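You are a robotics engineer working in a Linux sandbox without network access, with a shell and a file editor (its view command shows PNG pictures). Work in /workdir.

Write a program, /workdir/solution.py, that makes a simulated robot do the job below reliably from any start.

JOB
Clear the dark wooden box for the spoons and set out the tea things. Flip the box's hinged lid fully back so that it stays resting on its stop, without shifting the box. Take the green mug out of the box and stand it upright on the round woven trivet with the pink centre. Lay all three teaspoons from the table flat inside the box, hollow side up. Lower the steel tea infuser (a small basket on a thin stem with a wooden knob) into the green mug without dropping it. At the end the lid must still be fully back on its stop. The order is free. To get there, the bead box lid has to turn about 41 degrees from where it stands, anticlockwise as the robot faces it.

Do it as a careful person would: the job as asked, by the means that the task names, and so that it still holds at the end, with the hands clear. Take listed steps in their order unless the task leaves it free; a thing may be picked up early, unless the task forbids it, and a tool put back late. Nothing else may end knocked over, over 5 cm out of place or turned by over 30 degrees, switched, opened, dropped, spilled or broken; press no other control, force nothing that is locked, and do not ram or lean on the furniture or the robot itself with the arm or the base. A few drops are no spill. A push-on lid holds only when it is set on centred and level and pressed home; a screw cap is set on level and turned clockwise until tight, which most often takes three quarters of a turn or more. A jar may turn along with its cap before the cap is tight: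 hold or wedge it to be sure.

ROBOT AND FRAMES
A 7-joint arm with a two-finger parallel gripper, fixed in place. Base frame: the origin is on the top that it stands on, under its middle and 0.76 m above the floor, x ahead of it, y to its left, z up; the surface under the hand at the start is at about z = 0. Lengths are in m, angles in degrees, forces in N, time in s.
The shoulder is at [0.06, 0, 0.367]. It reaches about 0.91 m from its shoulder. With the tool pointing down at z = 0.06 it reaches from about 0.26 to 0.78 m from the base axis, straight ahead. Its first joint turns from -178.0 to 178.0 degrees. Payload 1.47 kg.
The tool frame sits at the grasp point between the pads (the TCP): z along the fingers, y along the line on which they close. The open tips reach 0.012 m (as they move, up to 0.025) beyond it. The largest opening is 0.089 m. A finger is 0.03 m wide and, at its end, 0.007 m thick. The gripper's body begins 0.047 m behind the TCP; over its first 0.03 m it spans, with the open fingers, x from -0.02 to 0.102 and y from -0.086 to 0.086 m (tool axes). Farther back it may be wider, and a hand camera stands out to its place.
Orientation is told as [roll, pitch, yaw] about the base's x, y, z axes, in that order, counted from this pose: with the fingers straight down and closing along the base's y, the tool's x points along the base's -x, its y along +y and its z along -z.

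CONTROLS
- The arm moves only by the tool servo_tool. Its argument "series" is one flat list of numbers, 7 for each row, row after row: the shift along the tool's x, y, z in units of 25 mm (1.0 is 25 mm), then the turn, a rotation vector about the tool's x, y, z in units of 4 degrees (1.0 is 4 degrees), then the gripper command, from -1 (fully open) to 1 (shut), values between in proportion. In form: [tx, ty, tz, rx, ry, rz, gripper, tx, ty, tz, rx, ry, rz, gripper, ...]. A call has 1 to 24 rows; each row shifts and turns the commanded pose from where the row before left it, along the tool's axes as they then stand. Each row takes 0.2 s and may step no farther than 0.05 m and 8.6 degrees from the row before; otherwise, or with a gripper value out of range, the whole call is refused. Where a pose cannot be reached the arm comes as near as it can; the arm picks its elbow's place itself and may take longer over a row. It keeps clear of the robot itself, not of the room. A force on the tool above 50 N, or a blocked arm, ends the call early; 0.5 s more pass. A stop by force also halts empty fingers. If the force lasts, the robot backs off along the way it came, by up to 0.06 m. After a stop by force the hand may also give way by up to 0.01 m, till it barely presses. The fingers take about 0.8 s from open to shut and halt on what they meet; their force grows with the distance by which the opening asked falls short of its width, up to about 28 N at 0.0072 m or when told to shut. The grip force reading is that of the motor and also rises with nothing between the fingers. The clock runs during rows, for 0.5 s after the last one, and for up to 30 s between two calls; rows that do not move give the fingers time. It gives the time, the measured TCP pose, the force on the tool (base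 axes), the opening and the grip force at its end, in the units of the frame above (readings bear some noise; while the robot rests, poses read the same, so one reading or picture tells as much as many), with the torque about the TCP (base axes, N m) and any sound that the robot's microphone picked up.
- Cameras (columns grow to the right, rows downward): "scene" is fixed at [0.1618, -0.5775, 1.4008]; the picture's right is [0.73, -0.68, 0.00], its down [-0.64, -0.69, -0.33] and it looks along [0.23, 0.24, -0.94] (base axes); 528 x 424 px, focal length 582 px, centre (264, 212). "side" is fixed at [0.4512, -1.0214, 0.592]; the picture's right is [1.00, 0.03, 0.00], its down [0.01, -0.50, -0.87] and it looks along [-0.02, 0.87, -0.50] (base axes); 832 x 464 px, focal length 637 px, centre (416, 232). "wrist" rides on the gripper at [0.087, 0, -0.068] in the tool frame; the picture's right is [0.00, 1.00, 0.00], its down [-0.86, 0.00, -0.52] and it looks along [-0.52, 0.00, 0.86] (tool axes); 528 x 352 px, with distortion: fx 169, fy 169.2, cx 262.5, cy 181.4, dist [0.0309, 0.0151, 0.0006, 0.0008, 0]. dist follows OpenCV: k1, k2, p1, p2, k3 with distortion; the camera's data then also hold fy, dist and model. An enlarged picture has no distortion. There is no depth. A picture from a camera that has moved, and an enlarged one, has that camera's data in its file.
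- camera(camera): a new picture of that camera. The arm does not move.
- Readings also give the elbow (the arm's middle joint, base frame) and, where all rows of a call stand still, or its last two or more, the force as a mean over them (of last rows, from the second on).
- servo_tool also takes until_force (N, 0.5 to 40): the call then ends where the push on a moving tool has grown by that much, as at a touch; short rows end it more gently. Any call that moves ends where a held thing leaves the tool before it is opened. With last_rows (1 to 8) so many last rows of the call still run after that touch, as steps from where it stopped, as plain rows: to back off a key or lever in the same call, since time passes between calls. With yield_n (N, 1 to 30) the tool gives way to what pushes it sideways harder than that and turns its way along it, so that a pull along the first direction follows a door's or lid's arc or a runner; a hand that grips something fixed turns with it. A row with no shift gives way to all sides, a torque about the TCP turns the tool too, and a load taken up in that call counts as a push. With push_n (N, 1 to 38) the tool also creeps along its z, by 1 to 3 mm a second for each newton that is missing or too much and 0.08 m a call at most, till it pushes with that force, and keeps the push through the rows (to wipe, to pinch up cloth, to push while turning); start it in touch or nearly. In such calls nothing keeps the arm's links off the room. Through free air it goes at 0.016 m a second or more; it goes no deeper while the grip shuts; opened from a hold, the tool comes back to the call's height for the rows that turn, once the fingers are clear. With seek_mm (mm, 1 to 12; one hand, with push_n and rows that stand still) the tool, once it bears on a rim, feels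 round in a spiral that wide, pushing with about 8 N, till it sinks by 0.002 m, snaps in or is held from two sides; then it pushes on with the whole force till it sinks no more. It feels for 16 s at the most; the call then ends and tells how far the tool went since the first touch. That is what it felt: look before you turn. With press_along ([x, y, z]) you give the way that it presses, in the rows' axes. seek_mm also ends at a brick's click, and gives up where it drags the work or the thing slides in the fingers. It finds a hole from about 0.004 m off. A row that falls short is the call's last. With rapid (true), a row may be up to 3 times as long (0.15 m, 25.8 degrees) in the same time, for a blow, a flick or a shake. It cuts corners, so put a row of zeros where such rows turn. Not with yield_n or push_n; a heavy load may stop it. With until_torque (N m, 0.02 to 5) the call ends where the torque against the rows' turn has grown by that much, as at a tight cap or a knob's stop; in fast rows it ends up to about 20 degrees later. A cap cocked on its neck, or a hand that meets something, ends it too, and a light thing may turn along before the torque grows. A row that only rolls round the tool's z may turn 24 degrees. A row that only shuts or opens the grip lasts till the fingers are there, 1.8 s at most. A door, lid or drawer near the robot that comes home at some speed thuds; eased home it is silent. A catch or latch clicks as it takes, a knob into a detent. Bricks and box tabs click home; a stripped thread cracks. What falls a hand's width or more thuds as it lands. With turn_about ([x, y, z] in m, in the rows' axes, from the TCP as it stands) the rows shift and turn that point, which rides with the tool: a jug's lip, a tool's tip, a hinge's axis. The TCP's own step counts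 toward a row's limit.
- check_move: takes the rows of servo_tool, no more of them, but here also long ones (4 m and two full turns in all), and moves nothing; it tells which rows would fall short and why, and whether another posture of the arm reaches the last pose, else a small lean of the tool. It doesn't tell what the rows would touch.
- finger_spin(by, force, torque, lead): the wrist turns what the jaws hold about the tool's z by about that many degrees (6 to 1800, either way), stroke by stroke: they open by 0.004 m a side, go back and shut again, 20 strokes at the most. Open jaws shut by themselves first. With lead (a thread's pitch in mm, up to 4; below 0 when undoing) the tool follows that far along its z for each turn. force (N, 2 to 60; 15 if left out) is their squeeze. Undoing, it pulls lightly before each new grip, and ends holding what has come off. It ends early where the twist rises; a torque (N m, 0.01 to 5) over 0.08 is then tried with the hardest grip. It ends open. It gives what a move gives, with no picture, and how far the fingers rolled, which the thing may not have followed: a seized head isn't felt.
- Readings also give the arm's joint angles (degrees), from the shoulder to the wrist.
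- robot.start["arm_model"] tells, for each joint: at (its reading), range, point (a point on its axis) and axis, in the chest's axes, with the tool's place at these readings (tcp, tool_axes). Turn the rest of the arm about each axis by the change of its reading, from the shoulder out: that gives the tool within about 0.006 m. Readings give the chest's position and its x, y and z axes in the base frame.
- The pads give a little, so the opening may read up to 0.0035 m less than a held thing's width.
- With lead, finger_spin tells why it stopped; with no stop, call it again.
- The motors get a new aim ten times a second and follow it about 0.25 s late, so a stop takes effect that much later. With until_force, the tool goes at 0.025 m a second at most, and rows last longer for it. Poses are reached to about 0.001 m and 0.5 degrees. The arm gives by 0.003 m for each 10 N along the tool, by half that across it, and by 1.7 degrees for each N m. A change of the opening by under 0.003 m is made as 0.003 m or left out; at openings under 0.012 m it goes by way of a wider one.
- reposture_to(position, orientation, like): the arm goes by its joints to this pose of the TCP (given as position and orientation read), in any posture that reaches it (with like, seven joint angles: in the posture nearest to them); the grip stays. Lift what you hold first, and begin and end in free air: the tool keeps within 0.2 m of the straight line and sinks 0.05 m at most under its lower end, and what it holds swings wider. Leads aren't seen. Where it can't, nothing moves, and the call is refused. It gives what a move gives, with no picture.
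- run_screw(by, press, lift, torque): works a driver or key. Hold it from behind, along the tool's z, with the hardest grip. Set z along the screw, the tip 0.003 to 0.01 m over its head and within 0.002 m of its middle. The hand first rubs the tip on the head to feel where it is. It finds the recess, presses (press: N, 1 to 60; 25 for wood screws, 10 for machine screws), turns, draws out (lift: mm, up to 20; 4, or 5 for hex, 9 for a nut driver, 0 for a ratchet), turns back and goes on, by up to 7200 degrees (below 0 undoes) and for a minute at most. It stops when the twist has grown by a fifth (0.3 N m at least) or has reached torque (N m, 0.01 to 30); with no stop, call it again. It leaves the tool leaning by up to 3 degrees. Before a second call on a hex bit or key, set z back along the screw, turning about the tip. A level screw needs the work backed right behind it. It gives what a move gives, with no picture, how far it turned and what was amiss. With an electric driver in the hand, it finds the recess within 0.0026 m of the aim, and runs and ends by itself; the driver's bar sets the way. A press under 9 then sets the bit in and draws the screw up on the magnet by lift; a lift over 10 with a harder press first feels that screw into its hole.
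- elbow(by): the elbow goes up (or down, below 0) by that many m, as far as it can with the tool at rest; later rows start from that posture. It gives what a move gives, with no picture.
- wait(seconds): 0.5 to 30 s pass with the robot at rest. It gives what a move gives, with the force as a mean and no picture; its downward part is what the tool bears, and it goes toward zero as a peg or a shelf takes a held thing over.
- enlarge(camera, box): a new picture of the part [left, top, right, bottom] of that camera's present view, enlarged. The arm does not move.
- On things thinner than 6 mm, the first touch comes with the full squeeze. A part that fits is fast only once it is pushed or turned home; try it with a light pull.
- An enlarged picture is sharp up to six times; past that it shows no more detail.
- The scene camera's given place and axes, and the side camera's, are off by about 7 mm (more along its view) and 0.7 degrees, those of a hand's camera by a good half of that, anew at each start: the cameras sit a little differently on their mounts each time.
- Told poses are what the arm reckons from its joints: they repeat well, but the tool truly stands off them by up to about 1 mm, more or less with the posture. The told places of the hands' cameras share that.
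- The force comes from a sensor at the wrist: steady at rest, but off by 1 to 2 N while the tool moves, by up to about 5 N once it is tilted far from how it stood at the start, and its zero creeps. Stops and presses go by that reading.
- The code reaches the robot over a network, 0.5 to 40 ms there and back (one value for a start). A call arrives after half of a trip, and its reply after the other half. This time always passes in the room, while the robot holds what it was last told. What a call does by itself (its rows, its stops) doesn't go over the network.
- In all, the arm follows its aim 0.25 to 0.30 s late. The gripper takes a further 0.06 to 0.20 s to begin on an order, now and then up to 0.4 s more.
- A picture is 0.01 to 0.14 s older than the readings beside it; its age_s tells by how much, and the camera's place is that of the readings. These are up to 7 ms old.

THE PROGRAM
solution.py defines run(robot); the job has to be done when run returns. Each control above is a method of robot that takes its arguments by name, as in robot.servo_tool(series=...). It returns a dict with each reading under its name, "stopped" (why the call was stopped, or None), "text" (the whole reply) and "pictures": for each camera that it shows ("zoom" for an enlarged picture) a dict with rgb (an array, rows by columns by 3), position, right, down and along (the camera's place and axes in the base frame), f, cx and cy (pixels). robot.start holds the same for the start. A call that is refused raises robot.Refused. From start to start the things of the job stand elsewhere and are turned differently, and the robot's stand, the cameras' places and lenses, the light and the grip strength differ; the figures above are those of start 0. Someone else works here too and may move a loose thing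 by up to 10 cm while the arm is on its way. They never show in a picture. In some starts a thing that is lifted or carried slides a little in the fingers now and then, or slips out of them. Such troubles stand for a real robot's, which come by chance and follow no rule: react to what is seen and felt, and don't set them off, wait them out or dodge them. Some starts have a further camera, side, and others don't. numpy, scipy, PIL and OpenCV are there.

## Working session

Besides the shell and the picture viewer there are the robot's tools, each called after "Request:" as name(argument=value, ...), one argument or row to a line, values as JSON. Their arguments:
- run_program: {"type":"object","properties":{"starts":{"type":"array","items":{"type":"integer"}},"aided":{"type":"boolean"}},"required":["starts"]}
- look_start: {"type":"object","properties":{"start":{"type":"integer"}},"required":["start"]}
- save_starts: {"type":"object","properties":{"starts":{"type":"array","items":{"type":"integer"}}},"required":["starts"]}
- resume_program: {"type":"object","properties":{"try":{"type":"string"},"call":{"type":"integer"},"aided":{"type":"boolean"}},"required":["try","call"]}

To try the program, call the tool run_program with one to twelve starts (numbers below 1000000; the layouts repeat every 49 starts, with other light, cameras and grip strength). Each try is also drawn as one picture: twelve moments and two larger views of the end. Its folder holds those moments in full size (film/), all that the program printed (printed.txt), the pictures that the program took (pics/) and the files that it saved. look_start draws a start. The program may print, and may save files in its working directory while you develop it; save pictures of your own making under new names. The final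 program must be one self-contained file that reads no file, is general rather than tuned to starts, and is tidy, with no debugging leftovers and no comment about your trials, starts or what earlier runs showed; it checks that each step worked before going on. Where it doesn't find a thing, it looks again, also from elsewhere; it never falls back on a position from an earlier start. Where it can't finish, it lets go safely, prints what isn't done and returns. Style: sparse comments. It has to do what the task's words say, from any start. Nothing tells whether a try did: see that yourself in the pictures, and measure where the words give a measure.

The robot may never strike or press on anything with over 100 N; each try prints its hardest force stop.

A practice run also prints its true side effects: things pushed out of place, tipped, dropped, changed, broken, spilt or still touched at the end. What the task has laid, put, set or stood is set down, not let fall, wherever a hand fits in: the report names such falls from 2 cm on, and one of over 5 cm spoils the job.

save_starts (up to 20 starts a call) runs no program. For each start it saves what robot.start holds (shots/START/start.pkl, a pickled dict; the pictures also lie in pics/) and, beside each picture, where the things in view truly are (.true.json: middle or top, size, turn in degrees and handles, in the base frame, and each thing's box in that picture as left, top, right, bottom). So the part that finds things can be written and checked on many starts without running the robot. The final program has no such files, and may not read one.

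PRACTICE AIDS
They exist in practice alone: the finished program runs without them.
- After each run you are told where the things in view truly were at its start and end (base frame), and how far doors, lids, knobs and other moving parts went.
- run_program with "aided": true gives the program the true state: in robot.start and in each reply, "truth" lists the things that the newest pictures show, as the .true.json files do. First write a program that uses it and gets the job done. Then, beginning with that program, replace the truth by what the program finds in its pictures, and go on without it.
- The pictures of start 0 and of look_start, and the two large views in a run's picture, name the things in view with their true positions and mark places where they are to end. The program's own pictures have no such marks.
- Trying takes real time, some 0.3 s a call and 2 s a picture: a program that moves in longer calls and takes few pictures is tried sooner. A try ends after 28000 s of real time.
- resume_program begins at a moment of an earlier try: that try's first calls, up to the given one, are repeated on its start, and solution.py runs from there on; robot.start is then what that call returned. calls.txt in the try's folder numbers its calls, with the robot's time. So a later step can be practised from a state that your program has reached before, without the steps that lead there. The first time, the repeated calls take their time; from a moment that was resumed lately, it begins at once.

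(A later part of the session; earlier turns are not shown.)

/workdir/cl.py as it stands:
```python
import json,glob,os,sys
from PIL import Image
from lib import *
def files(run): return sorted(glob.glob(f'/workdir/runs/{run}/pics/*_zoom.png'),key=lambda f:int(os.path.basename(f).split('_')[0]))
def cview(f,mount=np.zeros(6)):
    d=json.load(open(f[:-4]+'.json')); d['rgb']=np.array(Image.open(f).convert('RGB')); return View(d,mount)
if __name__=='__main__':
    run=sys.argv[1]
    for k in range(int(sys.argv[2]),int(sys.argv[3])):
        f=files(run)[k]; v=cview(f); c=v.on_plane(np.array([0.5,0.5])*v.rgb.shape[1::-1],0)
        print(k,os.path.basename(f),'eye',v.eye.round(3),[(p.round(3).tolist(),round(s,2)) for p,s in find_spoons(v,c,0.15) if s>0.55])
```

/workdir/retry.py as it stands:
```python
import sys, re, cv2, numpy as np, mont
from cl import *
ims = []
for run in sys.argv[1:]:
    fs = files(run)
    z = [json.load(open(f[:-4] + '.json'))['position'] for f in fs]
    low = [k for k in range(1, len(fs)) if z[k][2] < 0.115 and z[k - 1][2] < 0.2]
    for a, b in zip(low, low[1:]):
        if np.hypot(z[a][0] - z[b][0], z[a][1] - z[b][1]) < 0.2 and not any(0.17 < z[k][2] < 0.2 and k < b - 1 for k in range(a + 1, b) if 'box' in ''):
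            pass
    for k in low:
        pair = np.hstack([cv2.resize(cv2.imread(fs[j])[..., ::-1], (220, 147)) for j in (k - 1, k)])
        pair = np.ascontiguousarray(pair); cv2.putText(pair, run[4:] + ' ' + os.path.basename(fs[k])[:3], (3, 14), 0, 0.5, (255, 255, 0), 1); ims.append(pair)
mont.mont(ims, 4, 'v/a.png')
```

View /workdir/v/m.png

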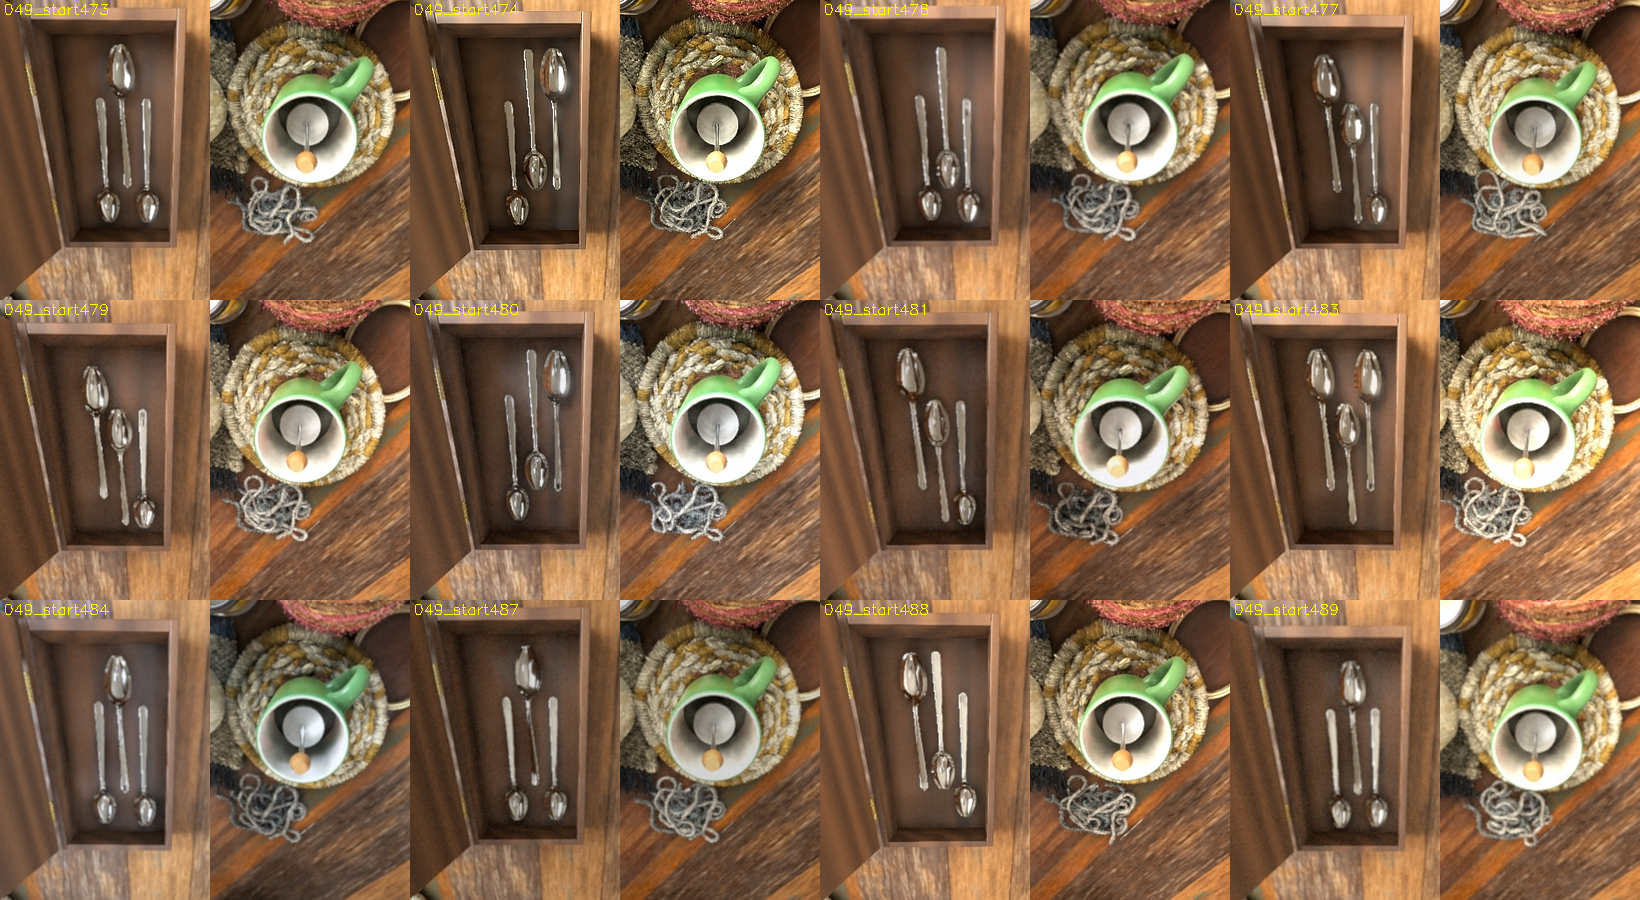

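View /workdir/v/a.png

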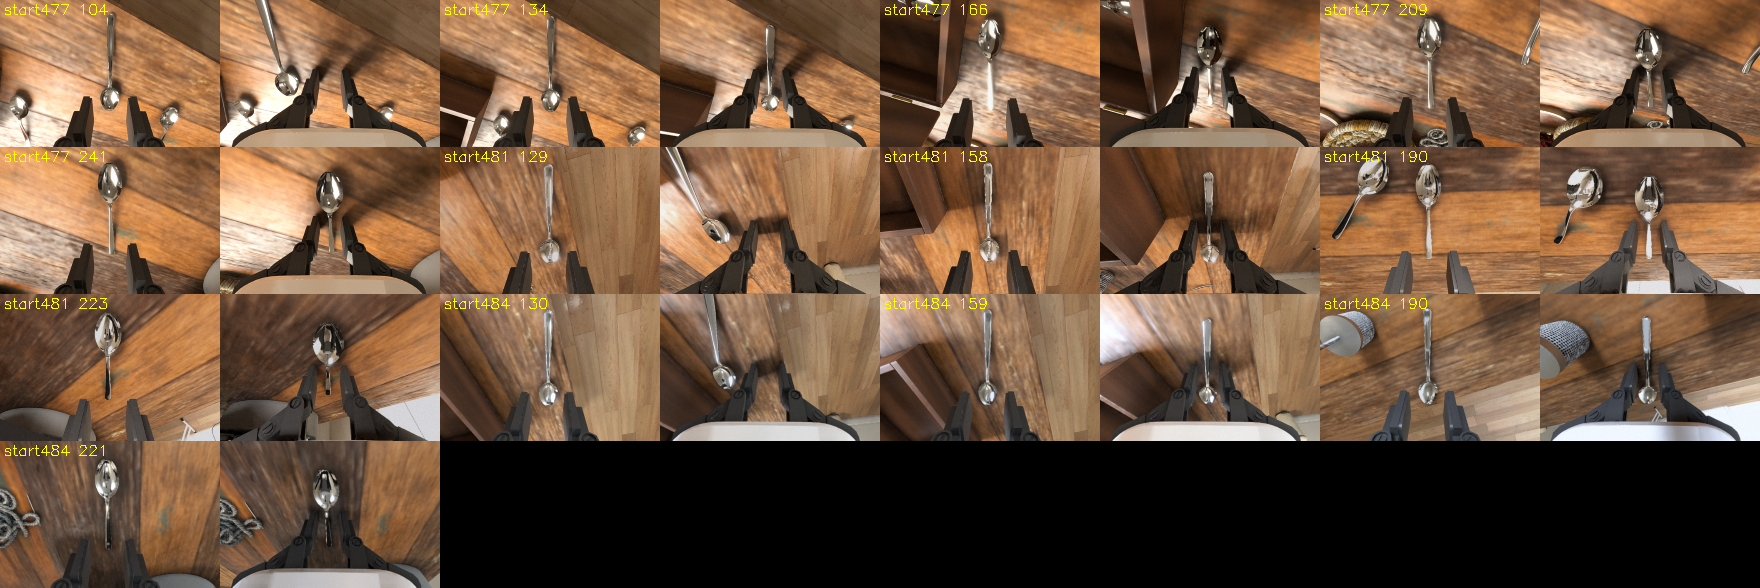

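```bash
cd /workdir && python retry.py 040_start408 && cat runs/039_start*/printed.txt runs/040_start*/printed.txt runs/048_start*/printed.txt runs/049_start*/printed.txt | sed 's/spoon [123]/spoon N/' | sort | uniq -c
```

```text
     48 All done.
     11 lay spoon N in the box: the spoon does not lie between the fingers
```

View /workdir/v/a.png

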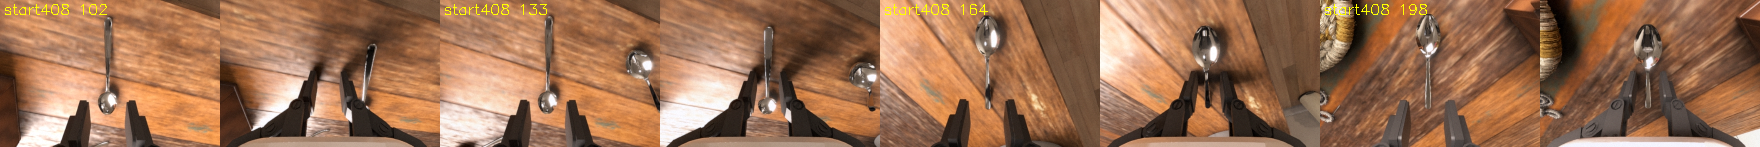

